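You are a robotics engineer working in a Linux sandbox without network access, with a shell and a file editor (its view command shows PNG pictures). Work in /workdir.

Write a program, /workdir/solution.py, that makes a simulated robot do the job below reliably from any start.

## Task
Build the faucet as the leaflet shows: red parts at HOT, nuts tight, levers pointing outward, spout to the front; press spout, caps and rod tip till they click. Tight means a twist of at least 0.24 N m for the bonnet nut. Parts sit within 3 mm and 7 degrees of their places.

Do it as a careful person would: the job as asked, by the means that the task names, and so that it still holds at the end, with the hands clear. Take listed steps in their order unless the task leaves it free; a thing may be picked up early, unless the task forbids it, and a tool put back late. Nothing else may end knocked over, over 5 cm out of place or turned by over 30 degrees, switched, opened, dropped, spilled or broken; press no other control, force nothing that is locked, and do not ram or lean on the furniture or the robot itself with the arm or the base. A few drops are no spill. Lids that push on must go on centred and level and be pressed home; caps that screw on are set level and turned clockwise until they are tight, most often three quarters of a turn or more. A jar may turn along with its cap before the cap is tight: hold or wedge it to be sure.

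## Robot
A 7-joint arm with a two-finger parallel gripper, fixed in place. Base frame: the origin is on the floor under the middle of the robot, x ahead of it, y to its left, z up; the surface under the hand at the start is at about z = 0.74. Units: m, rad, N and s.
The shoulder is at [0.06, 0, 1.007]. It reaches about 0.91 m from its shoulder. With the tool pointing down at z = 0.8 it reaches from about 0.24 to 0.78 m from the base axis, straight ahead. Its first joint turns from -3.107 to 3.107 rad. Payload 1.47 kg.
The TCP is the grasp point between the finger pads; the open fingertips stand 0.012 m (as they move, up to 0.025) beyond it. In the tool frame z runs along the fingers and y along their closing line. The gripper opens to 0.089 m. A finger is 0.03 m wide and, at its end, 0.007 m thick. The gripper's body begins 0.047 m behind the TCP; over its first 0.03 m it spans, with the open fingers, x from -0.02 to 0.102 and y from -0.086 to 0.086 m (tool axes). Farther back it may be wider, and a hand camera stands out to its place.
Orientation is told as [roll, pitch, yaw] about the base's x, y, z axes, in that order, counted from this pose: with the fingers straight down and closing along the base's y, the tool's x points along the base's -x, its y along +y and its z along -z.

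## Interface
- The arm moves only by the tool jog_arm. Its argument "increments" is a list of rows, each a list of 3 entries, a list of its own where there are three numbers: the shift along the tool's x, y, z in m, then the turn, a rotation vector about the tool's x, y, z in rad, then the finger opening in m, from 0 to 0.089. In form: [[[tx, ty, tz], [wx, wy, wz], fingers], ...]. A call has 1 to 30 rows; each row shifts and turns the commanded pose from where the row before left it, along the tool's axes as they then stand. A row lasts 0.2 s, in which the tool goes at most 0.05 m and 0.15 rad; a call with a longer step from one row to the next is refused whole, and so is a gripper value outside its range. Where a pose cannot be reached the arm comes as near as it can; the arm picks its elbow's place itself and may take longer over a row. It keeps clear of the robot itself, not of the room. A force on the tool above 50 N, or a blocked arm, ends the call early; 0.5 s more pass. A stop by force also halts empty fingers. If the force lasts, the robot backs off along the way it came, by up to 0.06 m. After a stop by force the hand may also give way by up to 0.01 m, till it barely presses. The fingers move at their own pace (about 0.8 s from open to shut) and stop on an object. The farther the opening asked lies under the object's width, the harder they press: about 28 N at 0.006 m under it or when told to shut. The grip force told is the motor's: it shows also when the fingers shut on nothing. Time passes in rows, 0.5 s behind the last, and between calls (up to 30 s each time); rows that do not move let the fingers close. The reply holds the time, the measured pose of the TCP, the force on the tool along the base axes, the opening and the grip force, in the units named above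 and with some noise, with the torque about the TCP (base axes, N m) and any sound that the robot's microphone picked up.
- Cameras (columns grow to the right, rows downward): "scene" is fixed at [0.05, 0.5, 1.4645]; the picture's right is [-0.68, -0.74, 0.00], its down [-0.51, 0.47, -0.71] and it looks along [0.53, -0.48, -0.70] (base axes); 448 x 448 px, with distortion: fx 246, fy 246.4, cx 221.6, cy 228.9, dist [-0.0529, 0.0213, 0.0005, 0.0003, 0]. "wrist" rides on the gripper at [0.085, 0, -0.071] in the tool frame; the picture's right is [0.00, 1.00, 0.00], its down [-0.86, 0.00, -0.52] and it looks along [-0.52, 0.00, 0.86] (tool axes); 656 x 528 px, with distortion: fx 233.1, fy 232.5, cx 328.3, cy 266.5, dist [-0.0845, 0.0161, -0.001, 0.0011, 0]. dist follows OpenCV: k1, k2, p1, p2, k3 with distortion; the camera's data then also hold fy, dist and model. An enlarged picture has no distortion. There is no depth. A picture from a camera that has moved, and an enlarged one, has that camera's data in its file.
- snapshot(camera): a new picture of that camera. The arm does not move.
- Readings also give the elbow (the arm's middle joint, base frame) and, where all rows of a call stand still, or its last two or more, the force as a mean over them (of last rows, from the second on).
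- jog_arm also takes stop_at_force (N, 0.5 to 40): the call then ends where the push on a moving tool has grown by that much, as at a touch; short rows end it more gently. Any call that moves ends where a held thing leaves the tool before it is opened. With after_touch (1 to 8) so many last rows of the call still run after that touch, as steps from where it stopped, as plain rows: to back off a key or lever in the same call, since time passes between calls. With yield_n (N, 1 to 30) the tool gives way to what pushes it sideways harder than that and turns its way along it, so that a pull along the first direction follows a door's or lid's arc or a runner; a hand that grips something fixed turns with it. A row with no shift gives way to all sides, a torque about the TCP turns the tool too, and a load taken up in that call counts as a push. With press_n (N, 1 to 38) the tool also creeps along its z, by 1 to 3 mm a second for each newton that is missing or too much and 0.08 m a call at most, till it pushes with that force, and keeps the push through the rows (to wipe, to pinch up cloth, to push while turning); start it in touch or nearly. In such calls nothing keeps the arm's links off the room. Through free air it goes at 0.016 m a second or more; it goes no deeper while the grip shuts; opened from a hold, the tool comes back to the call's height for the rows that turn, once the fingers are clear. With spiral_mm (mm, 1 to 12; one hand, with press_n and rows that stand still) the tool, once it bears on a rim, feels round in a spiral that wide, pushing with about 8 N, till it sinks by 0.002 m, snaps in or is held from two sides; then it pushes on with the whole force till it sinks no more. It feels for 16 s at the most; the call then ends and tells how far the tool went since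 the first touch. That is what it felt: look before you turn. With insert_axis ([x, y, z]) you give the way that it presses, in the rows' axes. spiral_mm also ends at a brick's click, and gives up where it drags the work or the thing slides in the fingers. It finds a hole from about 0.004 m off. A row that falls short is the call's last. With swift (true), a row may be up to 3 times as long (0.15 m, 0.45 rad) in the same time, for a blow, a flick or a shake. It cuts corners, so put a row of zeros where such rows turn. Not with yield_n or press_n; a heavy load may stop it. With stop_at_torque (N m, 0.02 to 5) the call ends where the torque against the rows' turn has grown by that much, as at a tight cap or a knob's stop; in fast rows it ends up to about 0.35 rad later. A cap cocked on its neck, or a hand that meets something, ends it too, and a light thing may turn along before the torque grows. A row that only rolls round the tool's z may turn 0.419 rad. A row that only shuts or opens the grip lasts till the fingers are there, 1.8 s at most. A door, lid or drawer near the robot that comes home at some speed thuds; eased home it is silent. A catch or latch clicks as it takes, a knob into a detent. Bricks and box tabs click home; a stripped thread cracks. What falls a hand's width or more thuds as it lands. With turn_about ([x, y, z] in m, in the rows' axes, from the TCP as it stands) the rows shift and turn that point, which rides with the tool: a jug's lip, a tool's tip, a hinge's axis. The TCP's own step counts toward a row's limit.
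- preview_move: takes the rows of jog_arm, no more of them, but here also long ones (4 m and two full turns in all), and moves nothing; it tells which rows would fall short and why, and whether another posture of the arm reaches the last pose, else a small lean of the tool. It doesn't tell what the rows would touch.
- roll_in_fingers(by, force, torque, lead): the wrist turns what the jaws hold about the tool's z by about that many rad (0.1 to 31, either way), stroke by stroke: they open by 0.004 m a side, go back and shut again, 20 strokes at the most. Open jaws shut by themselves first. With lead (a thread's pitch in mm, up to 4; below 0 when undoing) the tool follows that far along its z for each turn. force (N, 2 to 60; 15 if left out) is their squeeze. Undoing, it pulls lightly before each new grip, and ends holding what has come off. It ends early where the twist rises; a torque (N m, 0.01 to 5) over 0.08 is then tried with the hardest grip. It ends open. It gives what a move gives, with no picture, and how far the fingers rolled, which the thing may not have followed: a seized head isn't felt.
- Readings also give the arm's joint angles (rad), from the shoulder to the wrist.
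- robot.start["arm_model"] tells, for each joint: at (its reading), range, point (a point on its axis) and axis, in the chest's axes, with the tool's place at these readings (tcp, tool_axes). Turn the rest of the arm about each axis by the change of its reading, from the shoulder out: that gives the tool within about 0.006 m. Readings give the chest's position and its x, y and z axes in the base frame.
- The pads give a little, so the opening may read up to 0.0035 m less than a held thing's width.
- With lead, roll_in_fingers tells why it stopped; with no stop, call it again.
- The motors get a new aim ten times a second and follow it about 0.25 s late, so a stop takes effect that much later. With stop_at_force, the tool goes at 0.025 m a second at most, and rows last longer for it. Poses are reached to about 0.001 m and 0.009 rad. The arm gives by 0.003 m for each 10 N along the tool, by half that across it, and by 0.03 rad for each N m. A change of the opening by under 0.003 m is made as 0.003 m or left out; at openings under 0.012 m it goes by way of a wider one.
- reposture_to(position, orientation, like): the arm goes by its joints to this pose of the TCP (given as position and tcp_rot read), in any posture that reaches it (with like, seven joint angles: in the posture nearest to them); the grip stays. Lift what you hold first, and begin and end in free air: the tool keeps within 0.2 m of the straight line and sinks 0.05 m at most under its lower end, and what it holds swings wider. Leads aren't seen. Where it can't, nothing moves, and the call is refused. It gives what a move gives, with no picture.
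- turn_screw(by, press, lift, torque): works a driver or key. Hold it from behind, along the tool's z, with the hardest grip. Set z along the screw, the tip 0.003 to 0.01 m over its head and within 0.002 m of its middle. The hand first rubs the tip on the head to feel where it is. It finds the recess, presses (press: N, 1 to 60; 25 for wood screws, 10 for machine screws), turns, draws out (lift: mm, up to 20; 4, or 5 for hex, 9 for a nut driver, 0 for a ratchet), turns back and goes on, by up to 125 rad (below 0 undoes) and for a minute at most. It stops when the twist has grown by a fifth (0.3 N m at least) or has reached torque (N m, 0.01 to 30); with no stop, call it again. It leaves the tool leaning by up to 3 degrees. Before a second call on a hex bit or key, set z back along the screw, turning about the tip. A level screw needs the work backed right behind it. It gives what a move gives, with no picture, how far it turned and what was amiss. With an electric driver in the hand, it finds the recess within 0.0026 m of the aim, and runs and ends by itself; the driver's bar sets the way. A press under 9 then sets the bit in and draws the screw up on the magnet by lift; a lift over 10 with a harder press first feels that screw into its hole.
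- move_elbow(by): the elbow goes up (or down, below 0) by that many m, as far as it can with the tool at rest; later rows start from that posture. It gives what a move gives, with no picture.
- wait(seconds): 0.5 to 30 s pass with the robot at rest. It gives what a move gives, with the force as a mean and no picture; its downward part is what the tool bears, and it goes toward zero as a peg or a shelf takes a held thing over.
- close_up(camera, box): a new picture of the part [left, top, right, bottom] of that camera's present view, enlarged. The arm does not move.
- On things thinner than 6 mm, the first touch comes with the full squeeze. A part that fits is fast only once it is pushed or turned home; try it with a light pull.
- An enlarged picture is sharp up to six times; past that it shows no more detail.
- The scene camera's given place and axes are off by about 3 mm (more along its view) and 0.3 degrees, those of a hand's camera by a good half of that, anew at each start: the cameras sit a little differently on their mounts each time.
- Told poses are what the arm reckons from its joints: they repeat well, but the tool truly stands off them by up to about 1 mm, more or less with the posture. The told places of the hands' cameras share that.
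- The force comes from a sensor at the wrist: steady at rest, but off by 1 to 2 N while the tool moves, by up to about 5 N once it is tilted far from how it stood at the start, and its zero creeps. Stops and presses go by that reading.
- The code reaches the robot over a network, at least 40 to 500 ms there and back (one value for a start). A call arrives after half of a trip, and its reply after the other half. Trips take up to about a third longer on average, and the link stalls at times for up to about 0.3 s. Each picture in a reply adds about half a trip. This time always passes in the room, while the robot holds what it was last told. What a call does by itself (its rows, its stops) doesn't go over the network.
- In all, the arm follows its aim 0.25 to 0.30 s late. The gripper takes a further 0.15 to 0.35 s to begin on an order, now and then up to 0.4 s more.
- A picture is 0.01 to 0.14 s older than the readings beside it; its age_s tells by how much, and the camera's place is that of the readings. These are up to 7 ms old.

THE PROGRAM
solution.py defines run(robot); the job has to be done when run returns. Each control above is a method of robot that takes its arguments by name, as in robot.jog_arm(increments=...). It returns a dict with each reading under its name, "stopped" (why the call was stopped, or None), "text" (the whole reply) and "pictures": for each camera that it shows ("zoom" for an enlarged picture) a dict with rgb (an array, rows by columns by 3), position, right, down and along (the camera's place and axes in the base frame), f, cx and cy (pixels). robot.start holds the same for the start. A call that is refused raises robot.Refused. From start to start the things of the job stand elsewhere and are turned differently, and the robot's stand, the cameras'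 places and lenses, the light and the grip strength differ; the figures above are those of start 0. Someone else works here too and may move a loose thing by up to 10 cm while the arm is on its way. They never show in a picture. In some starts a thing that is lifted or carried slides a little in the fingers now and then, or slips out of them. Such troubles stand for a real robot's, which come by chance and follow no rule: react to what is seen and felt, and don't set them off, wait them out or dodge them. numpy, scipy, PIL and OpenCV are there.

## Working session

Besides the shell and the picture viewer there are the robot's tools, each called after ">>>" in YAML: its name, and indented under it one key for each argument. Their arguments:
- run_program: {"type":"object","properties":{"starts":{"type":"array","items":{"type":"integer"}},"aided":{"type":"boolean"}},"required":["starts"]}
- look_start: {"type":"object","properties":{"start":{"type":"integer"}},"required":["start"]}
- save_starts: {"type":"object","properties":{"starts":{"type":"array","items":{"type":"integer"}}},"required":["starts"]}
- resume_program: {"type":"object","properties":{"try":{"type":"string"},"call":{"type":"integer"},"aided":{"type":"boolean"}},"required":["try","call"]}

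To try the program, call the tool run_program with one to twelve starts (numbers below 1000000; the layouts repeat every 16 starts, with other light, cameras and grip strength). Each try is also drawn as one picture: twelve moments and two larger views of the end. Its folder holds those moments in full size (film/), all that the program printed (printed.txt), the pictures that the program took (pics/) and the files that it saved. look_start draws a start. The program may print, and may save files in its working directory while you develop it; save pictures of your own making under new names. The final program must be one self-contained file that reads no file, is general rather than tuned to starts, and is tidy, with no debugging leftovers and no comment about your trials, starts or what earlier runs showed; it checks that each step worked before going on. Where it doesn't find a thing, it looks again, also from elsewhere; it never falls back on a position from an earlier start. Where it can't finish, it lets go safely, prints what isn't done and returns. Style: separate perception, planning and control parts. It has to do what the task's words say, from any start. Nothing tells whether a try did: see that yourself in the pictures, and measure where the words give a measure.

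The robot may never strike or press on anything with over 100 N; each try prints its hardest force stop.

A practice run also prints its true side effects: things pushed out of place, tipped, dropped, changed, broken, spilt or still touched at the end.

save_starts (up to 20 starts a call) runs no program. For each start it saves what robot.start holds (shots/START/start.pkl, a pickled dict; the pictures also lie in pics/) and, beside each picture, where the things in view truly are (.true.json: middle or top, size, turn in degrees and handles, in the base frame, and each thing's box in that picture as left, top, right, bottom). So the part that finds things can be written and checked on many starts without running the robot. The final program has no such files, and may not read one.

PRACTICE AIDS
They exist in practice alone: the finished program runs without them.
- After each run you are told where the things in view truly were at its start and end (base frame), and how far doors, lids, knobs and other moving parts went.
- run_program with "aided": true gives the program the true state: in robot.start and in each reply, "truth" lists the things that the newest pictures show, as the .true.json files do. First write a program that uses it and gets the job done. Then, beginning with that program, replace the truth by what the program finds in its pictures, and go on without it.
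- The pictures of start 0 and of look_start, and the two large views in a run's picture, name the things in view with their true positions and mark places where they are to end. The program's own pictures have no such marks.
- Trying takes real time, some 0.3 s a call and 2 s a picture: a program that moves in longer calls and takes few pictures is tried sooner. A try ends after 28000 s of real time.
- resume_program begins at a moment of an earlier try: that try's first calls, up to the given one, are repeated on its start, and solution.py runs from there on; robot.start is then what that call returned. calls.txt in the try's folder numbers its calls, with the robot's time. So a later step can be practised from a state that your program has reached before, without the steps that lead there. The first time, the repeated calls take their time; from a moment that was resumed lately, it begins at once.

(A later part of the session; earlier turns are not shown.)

```bash
cd /workdir; cat src/d_planning.py
```

```text
# ======================================================================================================
# Planning
# ======================================================================================================

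SHOULDER = np.array([0.06, 0, 1.007])
DOWNWARD = np.diag([-1.0, 1, -1])


def azimuth(point):
    point = np.asarray(point)
    return np.arctan2(point[..., 1], point[..., 0] - SHOULDER[0])


def hand_pose(t, roll=0.0, lean=np.zeros(3)):
    """A tool pose: pointing down with its camera outward, then rolled about the vertical, then leaned."""
    return Pose(t, turn(lean) @ turn(Z * (azimuth(t) + np.pi + roll)) @ DOWNWARD)


def lookout(heading):
    """A tool pose high over the table."""
    return hand_pose([SHOULDER[0] + 0.47 * np.cos(heading), 0.47 * np.sin(heading), 1.1])


def lean_of(hand):
    return swing(-Z, hand.axis)


def roll_of(hand):
    side = hand.R[..., 0]
    level = side + (hand.axis - Z) * side[..., 2:] / np.maximum(1 - hand.axis[..., 2:], 1e-6)
    return wrap(np.arctan2(level[..., 1], level[..., 0]) - azimuth(hand.t))


def between(start, goal, roll, step):
    """Poses from start to goal that keep the last joint off its stops, and the roll at their end."""
    lean, last_lean, last_roll = lean_of(start), lean_of(goal), roll_of(goal)
    if abs(wrap(last_roll - roll)) < 0.2:
        last_roll = roll + wrap(last_roll - roll)
    for count in itertools.count(1 + int(np.linalg.norm(goal.t - start.t) / step)):
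        poses = [hand_pose(start.t + u * (goal.t - start.t), roll + u * (last_roll - roll),
                           lean + u * (last_lean - lean)) for u in np.linspace(0, 1, count + 1)]
        if all(np.trace(a.R.T @ b.R) > 1 + 2 * np.cos(0.14) for a, b in zip(poses, poses[1:])):
            return poses[1:], last_roll


def within_reach(hand):
    """The wrist's centre lies on a circle around the tool's axis; the arm has to span the way to it."""
    x, y, z = np.einsum("...ji,...j->i...", hand.R, SHOULDER - hand.t)
    span = np.hypot(np.hypot(x, y) - 0.076, z + 0.2467)
    return (0.2 < span) & (span < 0.635) & (abs(roll_of(hand)) < 2.25) & (hand.axis[..., 2] < -0.33)


def strain(hand):
    """A cost for how awkward it is for the arm to get to a pose from above; infinite where it cannot.
    A hand that points outward comes in line with the forearm, where the wrist flips over."""
    roll, lean = abs(roll_of(hand)), np.arccos(np.clip(-hand.axis[..., 2], -1, 1))
    outward = (hand.axis * unit((hand.t - SHOULDER) * [1, 1, 0])).sum(-1)
    cost = 0.1 * roll + np.maximum(roll - 1.8, 0) + 0.5 * lean + 1.5 * np.maximum(lean - 0.5, 0)
    cost += 1.5 * np.maximum(outward - 0.55, 0)
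    return np.where(within_reach(hand) & within_reach(hand.shifted(0.03 * (Z - hand.axis))), cost, np.inf)


def box_points(boxes, shares):
    """Points of the boxes, at the given shares of their extents."""
    shares = np.array(list(itertools.product(shares, repeat=3)))
    return (boxes[:, None, :, 0] + shares * np.diff(boxes)[:, None, :, 0]).reshape(-1, 3)


def gaps_to_boxes(points, boxes):
    """How far each point stays outside each box."""
    return np.maximum(boxes[:, :, 0] - points[:, None], points[:, None] - boxes[:, :, 1]).max(-1)


class Obstacles:
    """What the hand has to keep clear of: the table, the mat, the walls, the deck, the leaflet's board, and things."""

    def __init__(self, mat, deck, boards, things):
        self.mat, self.deck, self.floor = mat, deck, mat.frame.t[2]
        self.points = np.vstack([np.zeros((1, 3))] + [pose(mesh.surface) for mesh, pose in things])
        (depth, length), wall = mat.half, mat.half[1] + TABLE_ENDS
        self.blocks = [(pose.inverse(), np.array(extents, float)) for pose, extents in (
            (mat.frame, [[(-2, 2), (-2, 2), (-1, -MAT_THICKNESS)], [(-depth, depth), (-length, length), (-1, 0)],
                         [(-2, 2), (-2, -wall), (-1, 2)], [(-2, 2), (wall, 2), (-1, 2)]]),
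            (deck, [[(-x, x), (-y, y), (-1, z)] for x, y, z in DECK_BLOCKS]),
            *((board @ BOARD_FACE, [[(-0.008, 0.2), (-0.218, 0.218), (-0.1, 0.305)]]) for board in boards))]

    def room_at(self, spots):
        """How far spots are from the things, from the deck and from the mat's edges."""
        taken = cKDTree(np.vstack([self.points, self.deck(SLAB.surface)])[:, :2])
        return np.minimum(taken.query(spots[:, :2])[0], -beyond_edges(self.mat.frame, self.mat.half, spots).max(-1))

    def clearance(self, hand, opening):
        """The hand's least distance to the blocks and to the things. Its body counts as 5 mm thicker."""
        boxes = hand_boxes(opening) * MM
        boxes[8:] += [-5 * MM, 5 * MM]
        samples, near = hand(box_points(boxes, (0, 0.5, 1))), hand.inverse()(self.points)
        near = near[(abs(near[:, :2]) < 0.12).all(1) & (near[:, 2] < 0.05)]
        return (min(gaps_to_boxes(back(samples), extents).min() for back, extents in self.blocks),
                gaps_to_boxes(near, boxes).min(initial=0.02))

    def top_along(self, start, goal, width):
        """The height of the tallest thing within a strip between two points."""
        way, points = (goal - start)[:2], self.points[:, :2] - start[:2]
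        share = np.clip(points @ way / (way @ way + 1e-9), 0, 1)
        inside = np.linalg.norm(points - share[:, None] * way, axis=1) < width
        return self.points[inside, 2].max(initial=self.floor + 0.045)

    def hide(self, eye, point, radius):
        """Whether a thing stands in the line of sight to a ball."""
        sight = unit(eye - point)
        rays = self.points - point
        return bool(((np.linalg.norm(np.cross(rays, sight), axis=1) < 7 * MM) & (rays @ sight > radius)).any())


def plan_view(obstacles, mount, opening, point, radius, distance, roll, slant):
    """A tool pose from which the camera sees a ball, as near to the wished one as room and reach allow."""
    outward = np.cross(unit((point - SHOULDER) * [1, 1, 0]), Z)
    options = itertools.product((0, 0.2, 0.4, 0.6), (1, 1.25, 1.5), (0, 0.4, -0.4, 0.8, -0.8, 1.3, -1.3))
    fallback = None
    for lean, farther, aside in sorted(options, key=lambda o: 2 * o[0] + 3 * o[1] + abs(o[2])):
        hand = hand_pose(point, roll + aside, outward * lean)
        hand = hand.shifted(hand.R @ (distance * farther * np.array([np.sin(slant), 0, -np.cos(slant)]) - mount.t))
        if within_reach(hand) and min(obstacles.clearance(hand, opening)) > 0.012:
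            if not obstacles.hide(hand(mount.t), point, radius):
                return hand
            fallback = fallback or hand
    return fallback


def inset(along, lean, aside, depth):
    """How far points along a part's axis lie inside the pads' edges, in mm."""
    return np.minimum(15 - abs(aside + along * np.sin(lean)), depth + along * np.cos(lean))


def holds(kind):
    """Ways to have a part's axis between the pads: a cost, the fingers' lean from the axis, and a point of the
    axis by its height and by how far it lies off the pads' middle and behind their tips, in mm."""
    low, high = kind.band
    for lean, aside, rise in itertools.product(np.array([0, 8, -8, 16, -16, 24, -24, 33, -33, 45, -45]) * DEG,
                                               (0, 6, -6, 10.5, -10.5), (0, 1.5, 3.5, 7, 12)):
        touching = min(high - low - rise, (15 - aside * np.sign(lean)) / (abs(np.sin(lean)) + 1e-9))
        if touching > 4.4:
            yield 0.04 * abs(aside) + 0.03 * rise + 0.15 * max(9 - touching, 0), lean, low + rise, aside, 0
    along = np.linspace(low - high, high - low, 20) / 2
    for lean, side, aside, depth in itertools.product(np.arange(45, 158, 11.25) * DEG, (1, -1),
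                                                      (0, 5, -5, 9, -9, 11.5, -11.5, 13), (1.4, 2.6, 4.5, 7, 11)):
        inside = inset(along, lean, aside, depth)
        if (inside > 0).mean() * (high - low) > 4.4:
            firm = np.clip(inside / 4, 0, 1).mean() * (high - low)
            yield (0.15 * max(9 - firm, 0) + 0.03 * max(16 - firm, 0) + 0.02 * abs(aside) + 0.03 * (11 - depth),
                   side * lean, (low + high) / 2, side * aside, depth)


def spans_band(kind, lean, height, aside, depth):
    """Whether the pads cover a part's band in a hold, and little of the thicker foot under it."""
    (low, high), along = kind.band, np.arange(-40, 40, 0.5)
    covered = height + along[inset(along, lean, aside, depth) >= 0]
    return low - 5.5 < covered.min() < low + 3.5 and covered.max() >= high


def spins(kind):
    """The turns about its axis from which a part can be gripped."""
    return [upright([0, 0, 0], angle) for angle in np.arange(0, 360, 90 if kind.sides else 10) * DEG]


@cache
def grips(kind):
    """Ways to hold a part, as a stack of tool poses in the part's frame, and a cost for how poor each hold is.
    The spins of one hold follow each other."""
    costs, poses, turns = [], [], spins(kind)
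    boxes = np.vstack([hand_boxes((kind.width + spare) * MM) for spare in (0, 14)]) * MM
    boxes[:, ::2] += np.array([-2.5, 2.5]) * MM * kind.heavy
    points = kind.mesh.surface[::1 if kind.heavy else len(kind.mesh.surface) // 500 + 1]
    for cost, lean, height, aside, depth in holds(kind):
        if kind.heavy and not spans_band(kind, lean, height, aside, depth):
            continue
        R = turn(Y * lean) @ DOWNWARD
        grip = Pose(Z * height * MM - R @ [aside * MM, 0, fingertips(kind.width * MM) - depth * MM], R)
        for spin in turns:
            pose = spin @ grip
            if kind.sides or spin is turns[0]:
                clear = gaps_to_boxes(pose.inverse()(points), boxes).min() > -0.8 * MM
            if clear:
                costs.append(cost + 2.5 * min(abs(lean), 0.8))
                poses.append(pose)
    return Pose([pose.t for pose in poses], [pose.R for pose in poses]), np.array(costs)


def bottom(kind, pose):
    return pose(kind.mesh.vertices)[:, 2].min()


def grip_costs(obstacles, kind, pose):
    """The strain of each grip on a part at a pose; infinite where the hand would be in the ground."""
    hands = pose @ grips(kind)[0]
    corners = box_points(hand_boxes(kind.width * MM)[[0, 4, -1]] * MM, (0, 1))
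    fit = (hands.R[:, 2] @ corners.T).min(1) + hands.t[:, 2] > min(obstacles.floor, bottom(kind, pose))
    costs = np.full(len(fit), np.inf)
    costs[fit] = strain(hands[fit])
    return costs


def fall_costs(kind, seats):
    """A cost for letting go of a part higher up than at the lowest of the seats."""
    heights = np.array([bottom(kind, seat) for seat in seats])
    return 0.05 * (heights - heights.min()) / MM


def room_for(obstacles, kind, hand, margin=1.1 * MM):
    """A cost for the lack of room, and the finger opening, for taking or leaving a part with the hand at a pose.
    Returns None if the hand does not fit in."""
    width, options = kind.width * MM, []
    if obstacles.clearance(hand, width - 3 * MM)[0] < margin:
        return None
    for spare, cost in ((14 * MM, 0), (8 * MM, 0.35)):
        if min(obstacles.clearance(hand, width + spare)) > margin:
            room = min(obstacles.clearance(hand.shifted(-hand.axis * 6 * MM), width + spare))
            options.append((cost + 0.25 * max(6 - room / MM, 0), width + spare))
    return min(options, default=None)


def plan_seat(obstacles, kind, grip, seats):
    """Which of the seats suits a held part best, and the opening to let go with. None if none does."""
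    turns = [Pose()] if kind.sides else spins(kind)
    options = [(strain(seat @ spin @ grip) + fall, seat @ spin)
               for seat, fall in zip(seats, fall_costs(kind, seats)) for spin in turns]
    plan, limit = None, np.inf
    for cost, seat in sorted(options, key=lambda option: option[0]):
        room = cost < limit and room_for(obstacles, kind, seat @ grip, margin=-1 * MM)
        if room and cost + room[0] < limit:
            plan, limit = (seat, room[1]), cost + room[0]
    return plan


@dataclass
class Transfer:
    """How to take a part, and the seats that it is taken for."""
    cost: float
    grip: Pose
    opening: float
    seats: list


def plan_transfer(obstacles, kind, pose, seats, shunned=(), limit=np.inf):
    """The best way to take a part so that it can be brought to one of the seats; a round part may arrive in any
    spin. Hand orientations near the shunned ones cost extra. Returns None if no way costs less than the limit."""
    @cache
    def arrival(hold):
        options = at_seats[:, hold]
        for index in np.argsort(options, axis=None)[:16]:
            seat, spin = divmod(index, alike)
            if options[seat, spin] < np.inf and room_for(obstacles, kind, seats[seat] @ stack[hold * alike + spin]):
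                return options[seat, spin]
        return np.inf

    if not seats:
        return None
    (stack, costs), alike, transfer = grips(kind), 1 if kind.sides else len(spins(kind)), None
    at_seats = np.array([(grip_costs(obstacles, kind, seat) + fall).reshape(-1, alike)
                         for seat, fall in zip(seats, fall_costs(kind, seats))], np.float32)
    costs = costs + grip_costs(obstacles, kind, pose)
    for hand in shunned:
        costs += ((pose.R @ stack.R) * hand.R).sum((1, 2)) > 1 + 2 * np.cos(25 * DEG)
    least = costs + np.repeat(at_seats.min((0, 2)), alike)
    for k in np.argsort(least):
        if least[k] >= limit:
            break
        cost = costs[k] + arrival(k // alike)
        room = cost < limit and room_for(obstacles, kind, pose @ stack[k])
        if room and cost + room[0] < limit:
            transfer, limit = Transfer(cost + room[0], stack[k], room[1], seats), cost + room[0]
    return transfer


def squared(kind, pose):
    """The pose to plan with: a lying cartridge rolls between the pads until they meet the flats of its stem."""
    spin = wrap(np.arctan2(*pose.R[2, :2]), np.pi / 2)
    return pose.turned(-pose.axis * spin) if kind.mesh is CARTRIDGE and pose.tilt > 1 else pose


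def releases(kind, rests):
    """Where a part may be let go to come to the rests: on the mat it can fall a little if the hand is in the way."""
    return [rest.shifted(Z * gap * MM) for rest in rests
            for gap in ([0] if kind.holder and rest.tilt < 0.1 else [0, 6, 12, 18])]


def handiest(obstacles, kind, rests, seats):
    """A cost, and those of the rests from which a transfer to the seats costs less."""
    onward, limit = [], np.inf
    for rest in rests:
        transfer = plan_transfer(obstacles, kind, rest, seats, limit=limit)
        if transfer:
            onward, limit = [*onward, (transfer.cost, rest)], min(limit, transfer.cost + 0.5)
    return limit, [rest for cost, rest in onward if cost < limit]


def plan_detour(obstacles, kind, pose, seats, rests, shunned):
    """The first transfer on a way to the seats that puts the part down at some of the rests, or None.
    The search works back from the seats, one attitude of the part at a time."""
    goals = [seats]
    while goals:
        goal, groups = goals.pop(0), itertools.groupby(rests, lambda rest: rest.R[2].round(2).tolist())
        for _, good in sorted((handiest(obstacles, kind, alike, goal) for _, alike in groups), key=lambda o: o[0]):
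            if good:
                goals.append(releases(kind, good))
                rests = [rest for rest in rests if rest not in good]
                transfer = plan_transfer(obstacles, kind, pose, goals[-1], shunned)
                if transfer:
                    return transfer
    return None


def plan_shove(obstacles, kind, pose, shunned):
    """Where the shut fingers start and end to shove a part into the open, or None.
    A lever that lies on its side is shoved across, so that it falls flat."""
    points, aim, plans = pose(kind.mesh.surface), pose(Z * np.mean(kind.band) * MM), []
    for angle, aside in itertools.product(np.arange(0, 360, 15) * DEG, (0, 0.007, -0.007, 0.012, -0.012)):
        way, left, _ = turn(Z * angle).T
        ahead, low = points[abs((points - aim) @ left - aside) < 0.016], bottom(kind, pose)
        spot = aim + left * aside + way * (((ahead - aim) @ way).min() - 0.011)
        spot[2] = low + min(0.65 * (ahead[:, 2].max() - low), 0.015) + fingertips(0)
        start = hand_pose(spot, wrap(angle + np.pi / 2 - azimuth(spot), np.pi))
        end = start.shifted(way * 0.03)
        useful = kind.mesh is not LEVER or abs(way @ pose.axis) > 0.9 * np.sin(pose.tilt) - 0.05
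        if useful and all(within_reach(hand) and min(obstacles.clearance(hand, 0)) > MM for hand in (start, end)):
            room = [obstacles.room_at(points[::10] + way * step) for step in (0.012, 0.026)]
            tried = sum(np.linalg.norm(hand.t - spot) < 0.012 for hand in shunned)
            plans.append((np.min(room) + np.mean(room) - abs(aside) - tried, start, end))
    return max(plans, key=lambda plan: plan[0])[1:] if plans else None


def free_spot(obstacles):
    """The place on the mat with the most room around it, rather near the robot than far."""
    mat = obstacles.mat
    spots = grid(mat.frame, *(np.arange(0.03 - half, half - 0.03, 0.01) for half in mat.half)).reshape(-1, 3)
    distances = np.linalg.norm((spots - SHOULDER)[:, :2], axis=1)
    return spots[np.argmax(obstacles.room_at(spots) - 0.3 * np.maximum(distances - 0.55, 0))]


def plan_way(obstacles, start, goal, opening, sweep):
    """Waypoints that go up, across above everything on the way, and down. `sweep` tells how far below the TCP
    a held part could hang. Near the end of the arm's reach the way up bends inward."""
    below = box_points(hand_boxes(opening) * MM, (0, 1))
    hang = max(-(below @ hand.R[2]).min() for hand in (start, *between(start, goal, roll_of(start), 1)[0]))
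    height = obstacles.top_along(start.t, goal.t, 0.2) + max(hang, sweep) + 0.018
    ends = []
    for hand in (start, goal):
        top = hand.shifted(Z * max(height - hand.t[2], 0))
        for _ in range(8):
            if within_reach(hand_pose(top.t, 0, lean_of(top))):
                break
            top = top.shifted(unit((SHOULDER - top.t) * [1, 1, 0]) * 0.01)
        ends.append(top)
    return [*ends, goal]
```

```bash
cd /workdir; cat src/c_search.py; sed -n 305,322p src/f_job.py; cat dev/debug.py; cat dev/mkd.sh; cat /tmp/ed.py; ls dev; ls runs | tail -20
```

```text
@dataclass(eq=False)
class Part:
    """A part or a holder on the bench; it is `sure` once it has been seen clearly."""
    kind: Kind
    pose: Pose
    score: float = 0.0
    sure: bool = False
    seated: bool = False

    @property
    def centre(self):
        return self.pose(self.kind.mesh.centre)

    def overlaps(self, things):
        """Whether this part and one of the things would take up the same room."""
        mine = self.pose(self.kind.mesh.surface)
        for mesh, pose in things:
            other = pose(mesh.surface)
            top = max(min(mine[:, 2].max(), other[:, 2].max()), mine[:, 2].min(), other[:, 2].min())
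            a, b = (cKDTree(points[points[:, 2] <= top, :2]) for points in (mine, other))
            if max((a.query(b.data)[0] < 2.5 * MM).mean(), (b.query(a.data)[0] < 2.5 * MM).mean()) > 0.35:
                return True
        return False


def colour_mask(view, colour, mat, things):
    """Where the picture shows one of the parts' colours, leaving out the known things."""
    here, around = (tints(cv2.medianBlur(view.rgb, size)) for size in (3, 101))
    red, blue, light = np.moveaxis(here - [*mat.tint[:2], 0], -1, 0)
    shade = light / np.maximum(around[..., 2], 0.01)
    odd = (np.linalg.norm((here - around)[..., :2], axis=-1) > 0.05) | (shade > 1.25) | (shade < 0.55)
    table = (np.linalg.norm((here - mat.table_tint)[..., :2], axis=-1) < 0.13) & (light > 0.6 * mat.table_tint[2])
    bare = (np.hypot(red, blue) < 0.05) & (abs(light / mat.tint[2] - 1) < 0.25)
    hidden = mat.hides_deck(view)
    odd = hidden | odd & ~np.where(mat.covers(view.on_level(np.indices(view.size).T, mat.frame.t[2])), bare, table)
    masks = {"red": (red > 0.5) & (blue > -0.3),
             "blue": (blue > 0.3) & (red < 0.05),
             "brass": odd & (blue < np.interp(light, [0.7, 0.95], [-0.45, 0.15])),
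             "black": odd & (light < 0.75 * mat.tint[2]) & (blue > -0.03),
             "wood": odd & (red > 0.26) & (red < 0.55) & (blue > -0.45),
             "dark": shade < 0.75,
             "chrome": odd}
    known = view.silhouette(thing for thing in (*things, *view.blockers) if thing[0] is not SLAB)
    free = ~known & (hidden | ~view.silhouette([(SLAB, mat.deck)]))
    return np.pad(cv2.GaussianBlur(np.float32(masks[colour] * free), (0, 0), 3)[1:-1, 1:-1], 1)


def attitudes(kind, tilts):
    """The poses in which a part rests on a level surface at some tilts in degrees, centred over the origin."""
    poses = []
    for tilt in tilts:
        sides = kind.sides if tilt % 180 == 0 else 1
        for yaw in np.arange(0, 360 / sides, 15) if sides else [0]:
            pose = Pose(R=turn(Z * yaw * DEG) @ turn(X * tilt * DEG))
            poses.append(pose.shifted(-pose(kind.mesh.centre) * [1, 1, 0] - Z * pose(kind.mesh.vertices)[:, 2].min()))
    return poses


def marked(view, mask, points):
    """How many of the points show in the picture, and how many of those lie in the mask."""
    pixels = np.clip(np.round(view.project(points)).astype(int), 0, view.size - 1)
    return np.array([view.shows(points).sum(-1), mask[pixels[..., 1], pixels[..., 0]].sum(-1)])


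def proposals(views, masks, marks, poses, spots, count):
    """Shifts the poses to those of the spots at which the pictures show the marks' colour."""
    seen, tally = [view.shows(spots, -30) for view in views], np.zeros((2, len(poses), len(spots)), np.float32)
    for k, pose in enumerate(poses):
        for view, mask, inside in zip(views, masks, seen):
            tally[:, k, inside] += marked(view, mask, spots[inside, None] + pose(marks))
    shares = tally[1] / (np.maximum(tally[0], len(marks)) + 1)
    found = []
    while len(found) < count and shares.max() > 0.25:
        k, spot = np.unravel_index(shares.argmax(), shares.shape)
        found.append(poses[k].shifted(spots[spot]))
        alike = [np.trace(pose.R.T @ poses[k].R) > 2.7 for pose in poses]
        shares[np.ix_(alike, np.linalg.norm(spots - spots[spot], axis=1) < 0.013)] = 0
    return found


def leanings(mesh, pose, pivot, mat):
    """The pose as it would rest, and the ways in which it could lean over an edge of the mat or the deck there."""
    slopes = mat.slopes(pose(mesh.centre), min(mesh.radius, 0.04) + 8 * MM)
    tips = [np.cross(Z, outward) * tilt * DEG for outward in slopes for tilt in (6, 12, 17, 23, 31, 41)]
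    return [mat.rest(mesh, pose.turned(tip, pivot)) for tip in (Z * 0, *tips)]


def find_parts(views, kind, mat, spots, things, tilts):
    """Candidates for parts of a kind at the spots and at some tilts in degrees, scored by outline and colour."""
    lying, propped = any(tilts), tilts not in ((0,), kind.falls)
    colour, marks = kind.look(lying)
    masks = [colour_mask(view, colour, mat, things) for view in views]
    mesh = Mesh(*kind.mesh.stacks, *kind.holder.mesh.stacks) if kind.holder and not lying else kind.mesh
    spots, poses = np.c_[spots[:, :2], mat.height_at(spots)], attitudes(kind, tilts)
    turns, matches, found = np.array([-5, 0, 5] if kind.sides or lying else [0]) * DEG, [], []
    for rough in proposals(views, masks, marks, poses, spots, 300 if colour == "chrome" else 80):
        centre = rough(marks.mean(0))
        off_middle = np.array([abs(view.project(centre) / view.size - 0.5).max() for view in views])
        showing = np.flatnonzero(off_middle <= max(off_middle.min(), 0.45))
        coarse = [views[k].coarse(centre, 0.9 * MM) for k in showing]
        poses = [pose for angle in turns for pose in leanings(mesh, rough.turned(Z * angle, centre), centre, mat)]
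        for score, pose in search(coarse, mesh, poses, disc(0.009 + mesh.radius / 9, 1.1 * MM)):
            pose = mat.rest(mesh, pose)
            if propped or mat.hover(mesh, pose) < (5 if lying else 3.5) * MM:
                matches.append((score, pose, showing, coarse))
                break
    for _, pose, showing, coarse in sorted(matches, key=lambda match: -match[0])[:4 * kind.count + 10]:
        spread = [0.003, 0.003, 0.0005, 0.03, 0.03, 0.1]
        pose, score = refine([views[k] for k in showing], mesh, pose, spread, reaches=(8, 5, 3, 3))
        coloured = max(marked(views[k], masks[k], pose(marks))[1] for k in showing)
        clear = np.mean([view.match(mesh, pose, np.zeros((1, 3)), 200) for view in coarse])
        found.append(Part(kind, pose, (score / 2 + clear) * min(0.7 + coloured / len(marks), 1)))
    return sorted(found, key=lambda part: -part.score)


def fit_nearby(view, mesh, pose):
    """The pose of a thing whose place is known to a few millimetres and whose height is known, and its score."""
    found = search([view.coarse(pose.t, 0.3 * MM)], mesh, [pose], disc(3 * MM, 0.3 * MM))[0][1]
    return best(refine([view], mesh, start, [0.8 * MM, 0.8 * MM, 0, 0, 0, 0.015]) for start in (pose, found))


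def best(fits):
    return max(fits, key=lambda fit: fit[1])


def fit_askew(views, mesh, poses, radius, heights):
    """The pose and score of a part that is propped up on something, tipped from one of the poses."""
    tips = [Z * 0] + [turn(Z * a) @ X * tilt * DEG for tilt in (9, 18, 28) for a in np.arange(8) * np.pi / 4]
    poses = [pose.turned(tip, pose(mesh.centre)) for tip in tips for pose in poses]
    shifts = (disc(radius, 1 * MM)[:, None] + np.arange(*heights, 1.3 * MM)[:, None] * Z).reshape(-1, 3)
    found = search([view.coarse(poses[0].t, 0.7 * MM) for view in views], mesh, poses, shifts)
    return best(refine(views, mesh, pose, [0.002, 0.002, 0.002, 0.08, 0.08, 0.1], reaches=(8, 5, 3))
                for _, pose in found[:4])


def fit_on_post(views, kind, seat):
    """The pose and score of a part that is on its post but may have stopped short or askew."""
    turns = np.arange(0, 360 / kind.sides, 15) * DEG if kind.sides else [0]
    return fit_askew(views, kind.mesh, [seat.turned(Z * angle) for angle in turns], 4 * MM, (-6 * MM, 32 * MM))


def fit_in_hand(view, kind, hand, held):
    """The pose of a held part in the tool's frame, and its score. It may have slid and swung between the pads."""
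    mesh, spread = kind.mesh, np.array([0.8 * MM, 0.5 * MM, 0.8 * MM, 0.01, 0.02, 0.02])
    pose, score = refine([view], mesh, hand @ held, spread, hand.R, reaches=(12, 6, 3))
    pivot = held(Z * np.mean(kind.band) * MM)
    for widest, slide, grain in ((24, 0.012, 0.6 * MM), (180, 0.006 + mesh.radius / 3, 0.9 * MM)):
        poses = [hand @ held.turned(Y * angle * DEG, pivot) for angle in np.arange(-widest, widest + 1, 3)]
        slides = disc(slide, grain)[:, [0, 2, 1]] @ hand.R.T
        for _, slid in search([view.coarse(pose(mesh.centre), 0.75 * grain)], mesh, poses, slides)[:3]:
            slid, slid_score = refine([view], mesh, slid, spread * [2, 1, 2, 1, 3, 1], hand.R, reaches=(8, 5, 3))
            if slid_score > score + 0.04:
                pose, score = slid, slid_score
        if score > 0.48:
            break
    return hand.inverse() @ pose, score


def levelled(kind, pose, pivot):
    """The nearest pose in which the part would rest on a level surface."""
    tilt = min(abs(np.array([0, *kind.falls])) * DEG, key=lambda tilt: abs(tilt - pose.tilt))
    return pose.turned(unit(swing(Z, pose.axis)) * (tilt - pose.tilt), pivot)


def fit_resting(views, kind, guess, mat):
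    """The precise pose of a part that rests near a guessed pose, and the share of its outline that was found."""
    mesh, pivot = kind.mesh, guess(kind.marks.mean(0))
    level = levelled(kind, guess, pivot)
    turns = np.array([-8, -4, 0, 4, 8] if kind.sides or np.sin(level.tilt) > 0.5 else [0]) * DEG
    poses = [pose for angle in turns for pose in leanings(mesh, level.turned(Z * angle, pivot), pivot, mat)]
    coarse, fits = [view.coarse(pivot, 0.55 * MM) for view in views], []
    for _, pose in search(coarse, mesh, [guess, *poses], disc(0.012, 0.7 * MM))[:5]:
        loose = 0.06 if np.sin(pose.tilt) > 0.09 or kind.sides == 1 else 0.02
        pose, score = refine(views, mesh, pose, [0.003, 0.003, 0.001, loose, loose, 0.1], reaches=(8, 5, 3))
        fits.append((pose, score - max(mat.hover(mesh, pose) - 1.5 * MM, 0) / (30 * MM)))
    return best(fits)


def fit_loose(views, kind, guess, mat, things, fallen):
    """The pose and score of a loose part in close pictures. One that may have fallen is tried in all attitudes,
    and the one that explains the most edges wins."""
    def explained(fit):
        return (fit[1] - 0.3) * sum(len(np.unique(view.outline(mesh, fit[0], 900)[1] // 3, axis=0)) for view in views)

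    mesh, fits = kind.mesh, [fit_resting(views, kind, guess, mat)]
    if fits[0][1] > 0.55 and (not fallen or kind.sides == 1 or kind.sides and fits[0][0].tilt < 0.5):
        return fits[0]
    coarse, spots = [view.coarse(guess.t, 0.6 * MM) for view in views], guess(mesh.centre) + disc(0.03, 4 * MM)
    others = find_parts(coarse, kind, mat, spots, things, (0,))[:2]
    others += find_parts(coarse, kind, mat, spots, things, kind.falls)[:4] if fallen and kind.falls else []
    fits += [fit_resting(views, kind, other.pose, mat) for other in others]
    if fallen and best(fits)[1] < 0.6:
        starts = [levelled(kind, pose, pose(mesh.centre)) for pose, _ in sorted(fits, key=explained)]
        propped = [part.pose for part in find_parts(coarse, kind, mat, spots, things, (35, 55, 125, 145))[:3]]
        for start in [*{round(start.tilt, 1): start for start in starts}.values(), *propped]:
            pose, score = fit_askew(views, mesh, [start], 8 * MM, (-8 * MM, 12 * MM))
            fits.append((pose, score - 0.06))
    pose = max(fits, key=explained)[0]
    if fallen and kind.falls and not kind.sides:
        flipped = pose.turned(unit(swing(Z, pose.axis)) * np.pi, pose(mesh.centre))
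        fits.append(fit_resting(views, kind, mat.rest(mesh, flipped), mat))
    if mesh is CARTRIDGE and pose.tilt > 0.5:
        return best(refine(views, mesh, pose.turned(pose.axis * spin * DEG), [0.001] * 3 + [0.05] * 3, reaches=(5, 3))
                    for spin in range(0, 180, 15))
    return max(fits, key=explained)
        if not arm.feel(hand, step=3 * MM):
            if not arm.near(hand, 1.5 * MM):
                raise Trouble(f"something is in the way at the {kind.name}")
            arm.move(arm.aim.shifted(Z * 1 * MM))
        if not arm.grip(kind.width * MM):
            raise Trouble(f"the fingers missed the {kind.name}")
        held = arm.pose.inverse() @ part.pose
        self.held = held.shifted(-Y * held([0, 0, kind.band[0] * MM])[1])
        arm.move(arm.aim.shifted(Z * 0.03), step=0.01)

    @property
    def sweep(self):
        """How far below the TCP the part would reach if it swung between the pads."""
        return np.linalg.norm(self.held(self.kind.mesh.vertices), axis=1).max()

    def stayed_put(self):
        """Measures how the part sits in the fingers. Returns whether that is about as it was."""
        mesh, hand, before = self.kind.mesh, self.arm.pose, self.held


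# ---- development only ----
import time as _time, traceback as _tb, pickle as _pk, sys as _sys
np.set_printoptions(suppress=True, linewidth=200)
_N = [0]; _T0 = _time.time(); _B = []; _TRUTH = {}
def _log(*a):
    b = _B[0] if _B else None
    print(f"[{_CALLS[0]}|{b.arm.reply['time']:.0f}]" if b else '', *a, flush=True, file=open('log.txt', 'a'))
_CALLS = [0]
def _dump(views, mesh, pose, tag):
    ims = []
    for v in views:
        im = v.rgb[..., ::-1].copy()
        for p in v.outline(mesh, pose, 220)[1]: cv2.circle(im, tuple(int(round(c * 16)) for c in p), 14, (255, 0, 255), -1, cv2.LINE_AA, 4)
        ims.append(cv2.resize(im, (492, 396), interpolation=cv2.INTER_AREA))
    _N[0] += 1; cv2.imwrite(f'o{_N[0]:03d}_{tag}.jpg', np.hstack(ims))
def _name(mesh):
    return next((k.lower() for k, v in globals().items() if v is mesh and k.isupper()), 'mesh')
def _true(mesh, pose):
    c = pose(mesh.centre); key = {'bell': 'bell', 'cap': 'cap', 'tip': 'tip', 'rod': 'lift rod'}.get(_name(mesh), _name(mesh))
    T = [t for t in _TRUTH.get('now', []) if key in t['name']]
    if not T: return ''
    t = min(T, key=lambda t: np.linalg.norm(c - t['centre']))
    return f"err {((c - t['centre']) / MM).round(1)} tilt {t.get('tilt')} yaw {t.get('yaw')}"
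_refine = refine
def refine(views, mesh, pose, *a, **k):
    p, s = _refine(views, mesh, pose, *a, **k)
    who = _sys._getframe(1).f_code.co_name
    if who in ('take', 'check', 'sight'):
        R = _B[0].arm.pose.R
        _log(f"  {who} {_name(mesh)} s={s:.2f} d(tool)={((p(mesh.centre) - pose(mesh.centre)) @ R / MM).round(1)} r={(turn_vector(p.R @ pose.R.T) @ R / DEG).round(1)}", _true(mesh, p))
        _dump(views, mesh, p, f'{who}_{_name(mesh)}')
    return p, s
_fit_resting = fit_loose
def fit_loose(views, kind, guess, mat, *a, **k):
    p, s = _fit_resting(views, kind, guess, mat, *a, **k)
    _log(f"  locate {kind.name} s={s:.2f} at {(p.t / MM).round(1)} moved {((p(kind.mesh.centre) - guess(kind.mesh.centre)) / MM).round(1)} tilt {p.tilt / DEG:.1f} yaw {p.yaw / DEG:.0f}", _true(kind.mesh, p))
    _dump(views, kind.mesh, p, 'locate_' + _name(kind.mesh))
    _pk.dump(dict(views=[(v.rgb, v.f, v.centre, v.camera.t, v.camera.R) for v in views], guess=(guess.t, guess.R), pose=(p.t, p.R), kind=kind.name, mat=(mat.frame.t, mat.frame.R, mat.half, mat.tint, mat.table_tint), truth=_TRUTH.get('now')), open(f'o{_N[0]:03d}_locate.pkl', 'wb')) if kind.mesh in (SPOUT, BELL, ROD) or s < 0.55 else None
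    return p, s
_plan_transfer = plan_transfer
def plan_transfer(o, kind, pose, seats, *a, **k):
    t = _time.time(); r = _plan_transfer(o, kind, pose, seats, *a, **k)
    if 'limit' in k: return r
    if r:
        h = pose @ r.grip; lean, roll = lean_of(h), roll_of(h)
        _log(f"  plan cost {r.cost:.2f} grip-lean {np.arccos(min(1,-r.grip.axis[2])) / DEG:.0f} lean {np.linalg.norm(lean) / DEG:.0f} roll {roll:.2f} at {(r.grip.inverse().t / MM).round(1)} open {r.opening / MM:.0f} ({_time.time() - t:.1f}s)")
    else: _log('  no plan', f'({_time.time() - t:.1f}s)')
    return r
def _wrap(cls, name, after):
    old = getattr(cls, name)
    def f(self, *a, **k):
        r = old(self, *a, **k); after(self, r, *a, **k); return r
    setattr(cls, name, f)
_note = Arm.note
def _note2(self, reply, aim=None):
    if reply.get('heard'): _log('    heard', reply['heard'], 'F', reply['contact_force'])
    if reply.get('stopped') and 'changed by as much' not in reply['stopped']: _log('    stopped:', reply['stopped'])
    _note(self, reply, aim)
Arm.note = _note2
def _felt(s, r, goal, *a, **k):
    if not r: _log(f'    touch {((s.pose.t - goal.t) / MM).round(1)} F {s.force.round(1)}')
_wrap(Arm, 'feel', _felt)
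_wrap(Arm, 'grip', lambda s, r, w: _log(f'    grip {s.width / MM:.1f} of {w / MM:.1f} F {s.force.round(1)} {s.reply["finger_force"]}N'))
_wrap(Arm, 'press', lambda s, r, f, *a, **k: _log(f'    pressed {f} rest F {s.force.round(1)} z {s.pose.t[2]:.4f}'))
_wrap(Arm, 'unwind', lambda s, r: _log('    unwound', np.round(s.reply['joint angles'], 2)))
_wrap(Handler, 'shove', lambda s, r: _log('    SHOVED'))
_wrap(Handler, 'set_down', lambda s, r, h, o: _log(f'    SET DOWN tilt {s.part.pose.tilt / DEG:.0f} lean {np.linalg.norm(lean_of(h)) / DEG:.0f}'))
_wrap(Arm, 'screw', lambda s, r, *a, **k: _log(f'    screw {r} z {s.pose.t[2]:.4f}'))
def _spotted(s, r, views, spots, kinds, *a, **k):
    _log('spot', [(p.kind.name, round(float(p.score), 2), (s.deck.inverse()(p.centre)[:2] / MM).round().astype(int).tolist()) for p in s.parts if p.kind in kinds and not p.seated], 'missing', [k.name for k in kinds if s.missing(k)])
    _N[0] += 1
    _pk.dump(dict(views=[(v.rgb, v.f, v.centre, v.camera.t, v.camera.R, 0, 0) for v in views], deck=(s.deck.t, s.deck.R), mat=(s.mat.frame.t, s.mat.frame.R, s.mat.half, s.mat.tint, s.mat.table_tint), truth=_TRUTH.get('now')), open(f'o{_N[0]:03d}_survey.pkl', 'wb'))
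_wrap(Bench, 'spot', _spotted)
_fit = Fitter.run
def _fit2(self):
    _log(f'STEP {self.step} real {_time.time() - _T0:.0f}s')
    return _fit(self)
Fitter.run = _fit2
_tinit = Trouble.__init__
def _tinit2(self, *a):
    _log('TROUBLE', *a, 'at', _B[0].arm.pose.t.round(3), 'in', [f.name for f in _tb.extract_stack()[-6:-1]]); _tinit(self, *a)
Trouble.__init__ = _tinit2
_fit_in_hand = fit_in_hand
def fit_in_hand(view, kind, hand, held):
    h, s = _fit_in_hand(view, kind, hand, held); mesh = kind.mesh
    _log(f"  in_hand {_name(mesh)} s={s:.2f} d(tool)={((h(mesh.centre) - held(mesh.centre)) / MM).round(1)} r={(turn_vector(h.R @ held.R.T) / DEG).round(1)}", _true(mesh, hand @ h))
    _dump([view], mesh, hand @ h, 'in_hand_' + _name(mesh))
    if s < 0.55 or np.linalg.norm(h.t - held.t) > 2 * MM: _pk.dump(dict(view=(view.rgb, view.f, view.centre, view.camera.t, view.camera.R), hand=(hand.t, hand.R), held=(held.t, held.R), mesh=_name(mesh), width=_B[0].arm.width, truth=_TRUTH.get('now')), open(f'o{_N[0]:03d}_hand.pkl', 'wb'))
    return h, s
_fit_nearby = fit_nearby
def fit_nearby(view, mesh, pose):
    p, s = _fit_nearby(view, mesh, pose); who = _sys._getframe(1).f_code.co_name
    _log(f"  {who} {_name(mesh)} s={s:.2f} d(tool)={((p(mesh.centre) - pose(mesh.centre)) @ _B[0].arm.pose.R / MM).round(1)}", _true(mesh, p) if who == 'take' else '')
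    _dump([view], mesh, p, who + '_' + _name(mesh)); return p, s
_fit_on_post = fit_on_post
def fit_on_post(views, kind, seat):
    p, s = _fit_on_post(views, kind, seat); off = seat.inverse() @ p
    _log(f"  on_post {kind.name} s={s:.2f} off {(off.t / MM).round(1)} tilt {off.tilt / DEG:.0f}", _true(kind.mesh, p))
    _dump(views, kind.mesh, p, 'on_post'); return p, s
_init = Bench.__init__
def _init2(self, robot, *a):
    _init(self, robot, *a); _B[:] = [self]
Bench.__init__ = _init2
class _Robot:
    def __init__(self, robot): self._r = robot
    def __getattr__(self, name):
        f = getattr(self._r, name)
        if not callable(f) or isinstance(f, type): return f
        def g(**k):
            _CALLS[0] += 1; r = f(**k)
            if isinstance(r, dict) and r.get('truth'): _TRUTH['now'] = r['truth']['things'] if isinstance(r['truth'], dict) else r['truth']
            return r
        return g
_run = run
def run(robot):
    try: _run(_Robot(robot))
    except SystemExit: pass
    import resource; _log(f'END real {_time.time() - _T0:.0f}s cpu {_time.process_time():.0f}s {resource.getrusage(0).ru_maxrss // 1024}MB')
cd /workdir; cat src/[a-y]*.py > solution.py; cat >> solution.py; cat dev/debug.py >> solution.py; python3 -m pyflakes solution.py 2>/dev/null | grep -v redefinition; python3 -c "import runpy; runpy.run_path('solution.py')"
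def sub(fn,a,b,n=1):
    fn='/workdir/'+fn; s=open(fn).read(); assert s.count(a)==n,(fn,a,s.count(a)); open(fn,'w').write(s.replace(a,b))
G='src/a_geometry.py'; M='src/a_models.py'; V='src/b_vision.py'; P='src/c_perception.py'; S='src/c_search.py'; L='src/d_planning.py'; C='src/e_control.py'; J='src/f_job.py'; D='dev/debug.py'
arm_test.py
base.py
brief.py
cal1.py
cal2.py
cal3.py
debug.py
drop_data.py
drop_test.py
exp1.py
exp2.py
fit2.py
fit3.py
fitdims.py
grip_test.py
lean_test.py
lib.py
meas.py
mk.sh
mk2.sh
mk3.sh
mkd.sh
mont.py
ortho.py
peg_test.py
prof.py
run1.py
spout_only.py
stuck_test.py
take_test.py
034_start25
034_start28
035_start32
035_start33
035_start34
035_start35
035_start36
035_start40
035_start42
035_start47
036_start14
036_start3
037_start14
037_start3
038_start53
038_start54
038_start55
038_start57
038_start60
038_start63
```

```bash
cd /workdir; ls runs/038_start57 | head -30; cat dev/brief.py; cat runs/038_start57/printed.txt; ls runs/038_start57/film; tail -30 runs/038_start57/calls.txt | cut -c1-200
```

```text
calls.txt
film
film.png
pics
printed.txt
solution.py
"""Summarises the logs of a run: only what is out of the ordinary."""
import sys,re,glob
for d in sorted(glob.glob(f'/workdir/runs/{sys.argv[1]}_start*'),key=lambda d:int(d.split('start')[1])):
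    if len(sys.argv)>2 and d.split('start')[1] not in sys.argv[2:]: continue
    try: L=open(d+'/log.txt').read().splitlines()
    except FileNotFoundError: continue
    print('==',d.split('/')[-1],L[-1][:40]); step='';touches=0
    for l in L:
        m=re.search(r' s=([\d.]+)',l); sc=float(m.group(1)) if m else 1
        dt=re.search(r'd\(tool\)=\[([^\]]*)\]',l); dt=max(abs(float(x)) for x in dt.group(1).split()) if dt else 0
        r=re.search(r' r=\[([^\]]*)\]',l); r=max(abs(float(x)) for x in r.group(1).split()) if r else 0
        if 'STEP' in l:
            if touches>3: print('   touches',touches,step)
            step=l.split('STEP ')[1].split(' real')[0]; touches=0
        touches+='touch' in l
        gl=re.search(r'grip-lean (\d+)',l)
        if ('TROUBLE' in l or 'stopped' in l and 'twist' not in l or 'thud' in l or 'no plan' in l or 'on_post' in l or sc<0.5 and 'bell' not in l or sc<0.44 or dt>2.0 or r>3
            or gl and int(gl.group(1))>30): print('  ',step[:14].ljust(14),re.sub(r'\s+',' ',l)[:150])
red cap (left): the red cap does not show where it should be in the fingers
spout (stub): the part left the fingers
spout (stub): the part left the fingers
spout (stub): the spout is held badly
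spout (stub): the part left the fingers
The faucet is built.
00_0s.png
01_31s.png
02_86s.png
03_167s.png
04_274s.png
05_390s.png
06_707s.png
07_1003s.png
08_1238s.png
09_1449s.png
10_1787s.png
11_2090s.png
781 2033.9 s jog_arm
782 2034.4 s close_up
783 2038.2 s jog_arm
784 2038.6 s close_up
785 2040.3 s jog_arm
786 2041.5 s jog_arm
787 2042.7 s jog_arm
788 2044.0 s jog_arm
789 2048.8 s jog_arm
790 2050.8 s jog_arm
791 2052.6 s jog_arm
792 2057.9 s jog_arm
793 2058.3 s close_up
794 2064.4 s jog_arm
795 2064.9 s close_up
796 2065.9 s close_up
797 2067.3 s jog_arm
798 2068.8 s jog_arm
799 2072.5 s jog_arm
800 2073.9 s jog_arm
801 2075.3 s jog_arm
802 2076.7 s jog_arm
803 2078.0 s jog_arm
804 2079.4 s jog_arm
805 2081.3 s jog_arm
806 2083.1 s jog_arm
807 2084.8 s jog_arm
808 2086.9 s jog_arm
809 2087.3 s close_up
810 2089.7 s jog_arm
```

View /workdir/runs/038_start57/film.png

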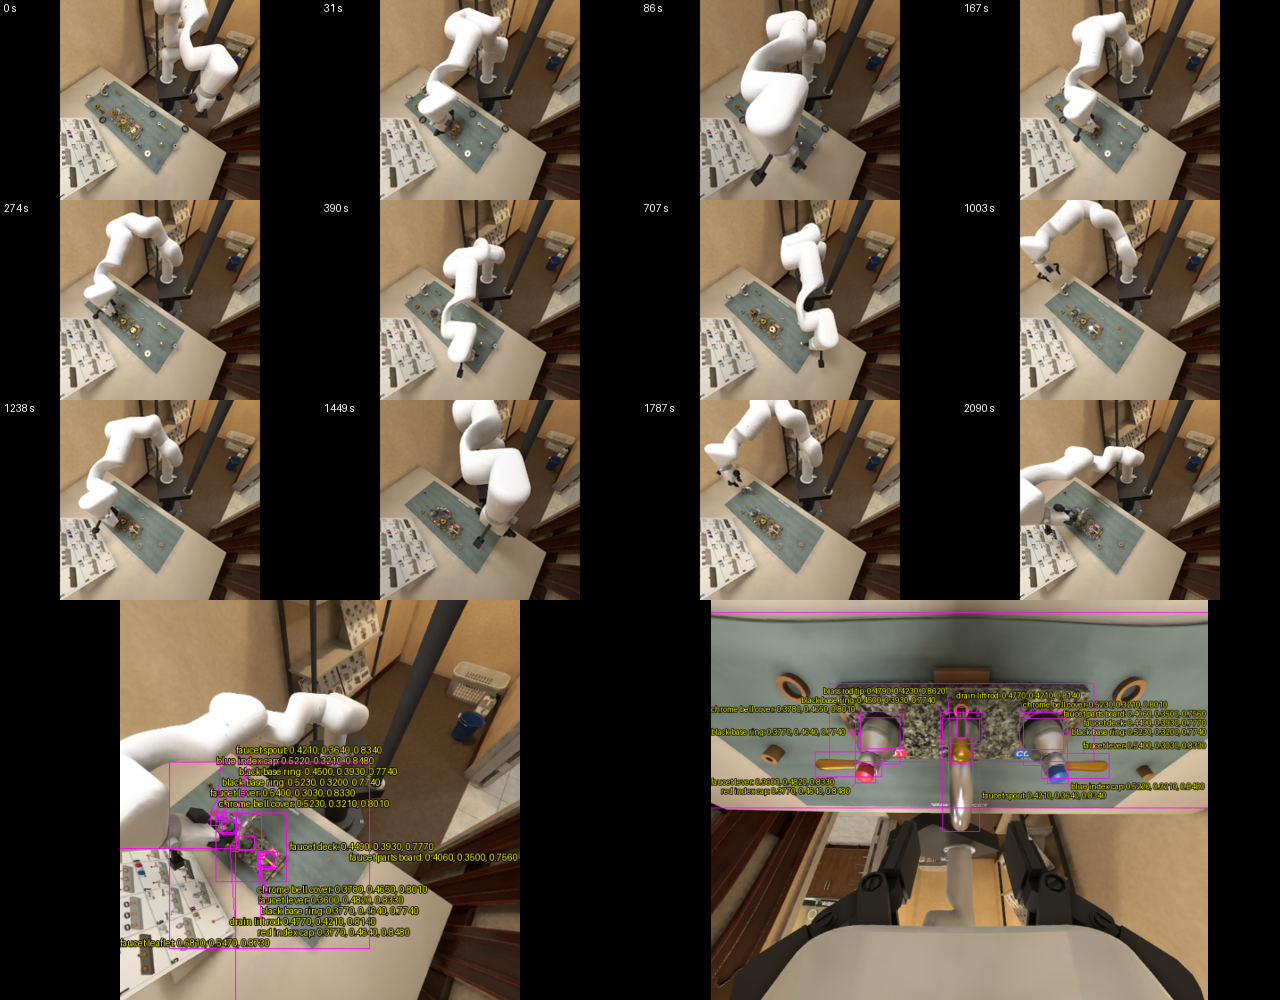

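```bash
cd /workdir; sed -n 288,314p src/f_job.py; cat dev/spout_only.py; cat dev/drop_test.py; rm -rf /tmp/src_v7; cp -r src /tmp/src_v7; df -h /workdir | tail -1
```

```text
    def __init__(self, bench, part):
        self.bench, self.arm, self.part, self.kind = bench, bench.arm, part, part.kind
        self.held = None  # the part's pose in the tool's frame

    def take(self, transfer):
        """Grips the part and lifts it."""
        bench, arm, part, kind = self.bench, self.arm, self.part, self.kind
        hand = part.pose @ transfer.grip
        back = fingertips(transfer.opening) - transfer.grip.inverse()(kind.mesh.vertices)[:, 2].min() + 0.018
        arm.opening = transfer.opening
        bench.shunned.append(hand)
        bench.go(hand.shifted(-hand.axis * back))
        pose, score = fit_nearby(bench.see(kind.mesh, part.pose), kind.mesh, part.pose)
        if score < 0.33:
            raise Trouble(f"the {kind.name} has moved")
        part.pose, hand = pose, pose @ transfer.grip
        arm.settle(hand.shifted(-hand.axis * (back - 0.012)))
        if not arm.feel(hand, step=3 * MM):
            if not arm.near(hand, 1.5 * MM):
                raise Trouble(f"something is in the way at the {kind.name}")
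            arm.move(arm.aim.shifted(Z * 1 * MM))
        if not arm.grip(kind.width * MM):
            raise Trouble(f"the fingers missed the {kind.name}")
        held = arm.pose.inverse() @ part.pose
        self.held = held.shifted(-Y * held([0, 0, kind.band[0] * MM])[1])
        arm.move(arm.aim.shifted(Z * 0.03), step=0.01)

_leaflet = leaflet
def leaflet(hot, cold):
    return [s for s in _leaflet(hot, cold) if s.kind in ("spout", "rod", "tip") or (s.kind, s.fitting) == ("ring", "stub")]


_go0 = Bench.go; _DROP = {}
def _go1(self, goal, part=None, sweep=0.0):
    if not _DROP:
        import os, re
        n = int(re.findall(r'start(\d+)', os.getcwd())[-1]) if 'start' in os.getcwd() else int(abs(self.robot.start['position'][0]) * 1e5)
        rng = _DROP['rng'] = np.random.default_rng(n)
        _DROP['kinds'] = [str(rng.choice(g)) for g in (['ring', 'red cartridge', 'blue cartridge', 'red cartridge'], ['nut', 'bell', 'bell'], ['lever', 'red cap', 'blue cap'], ['rod', 'tip', 'spout'])]
        _log('WILL DROP', n, _DROP['kinds'])
    if part and part.kind.name in _DROP['kinds']:
        _DROP['kinds'].remove(part.kind.name); arm = self.arm
        way = plan_way(self.obstacles(part), arm.aim, goal, arm.opening, sweep); u = _DROP['rng'].uniform(0, .7)
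        arm.move(way[0], way[0].shifted(u * (way[1].t - way[0].t)), step=.025)
        arm.set_fingers(arm.width + 0.012); arm.set_fingers(0)
        raise Dropped("test drop")
    return _go0(self, goal, part, sweep)
Bench.go = _go1
/dev/vda        252G   11G   71G  14% /
```

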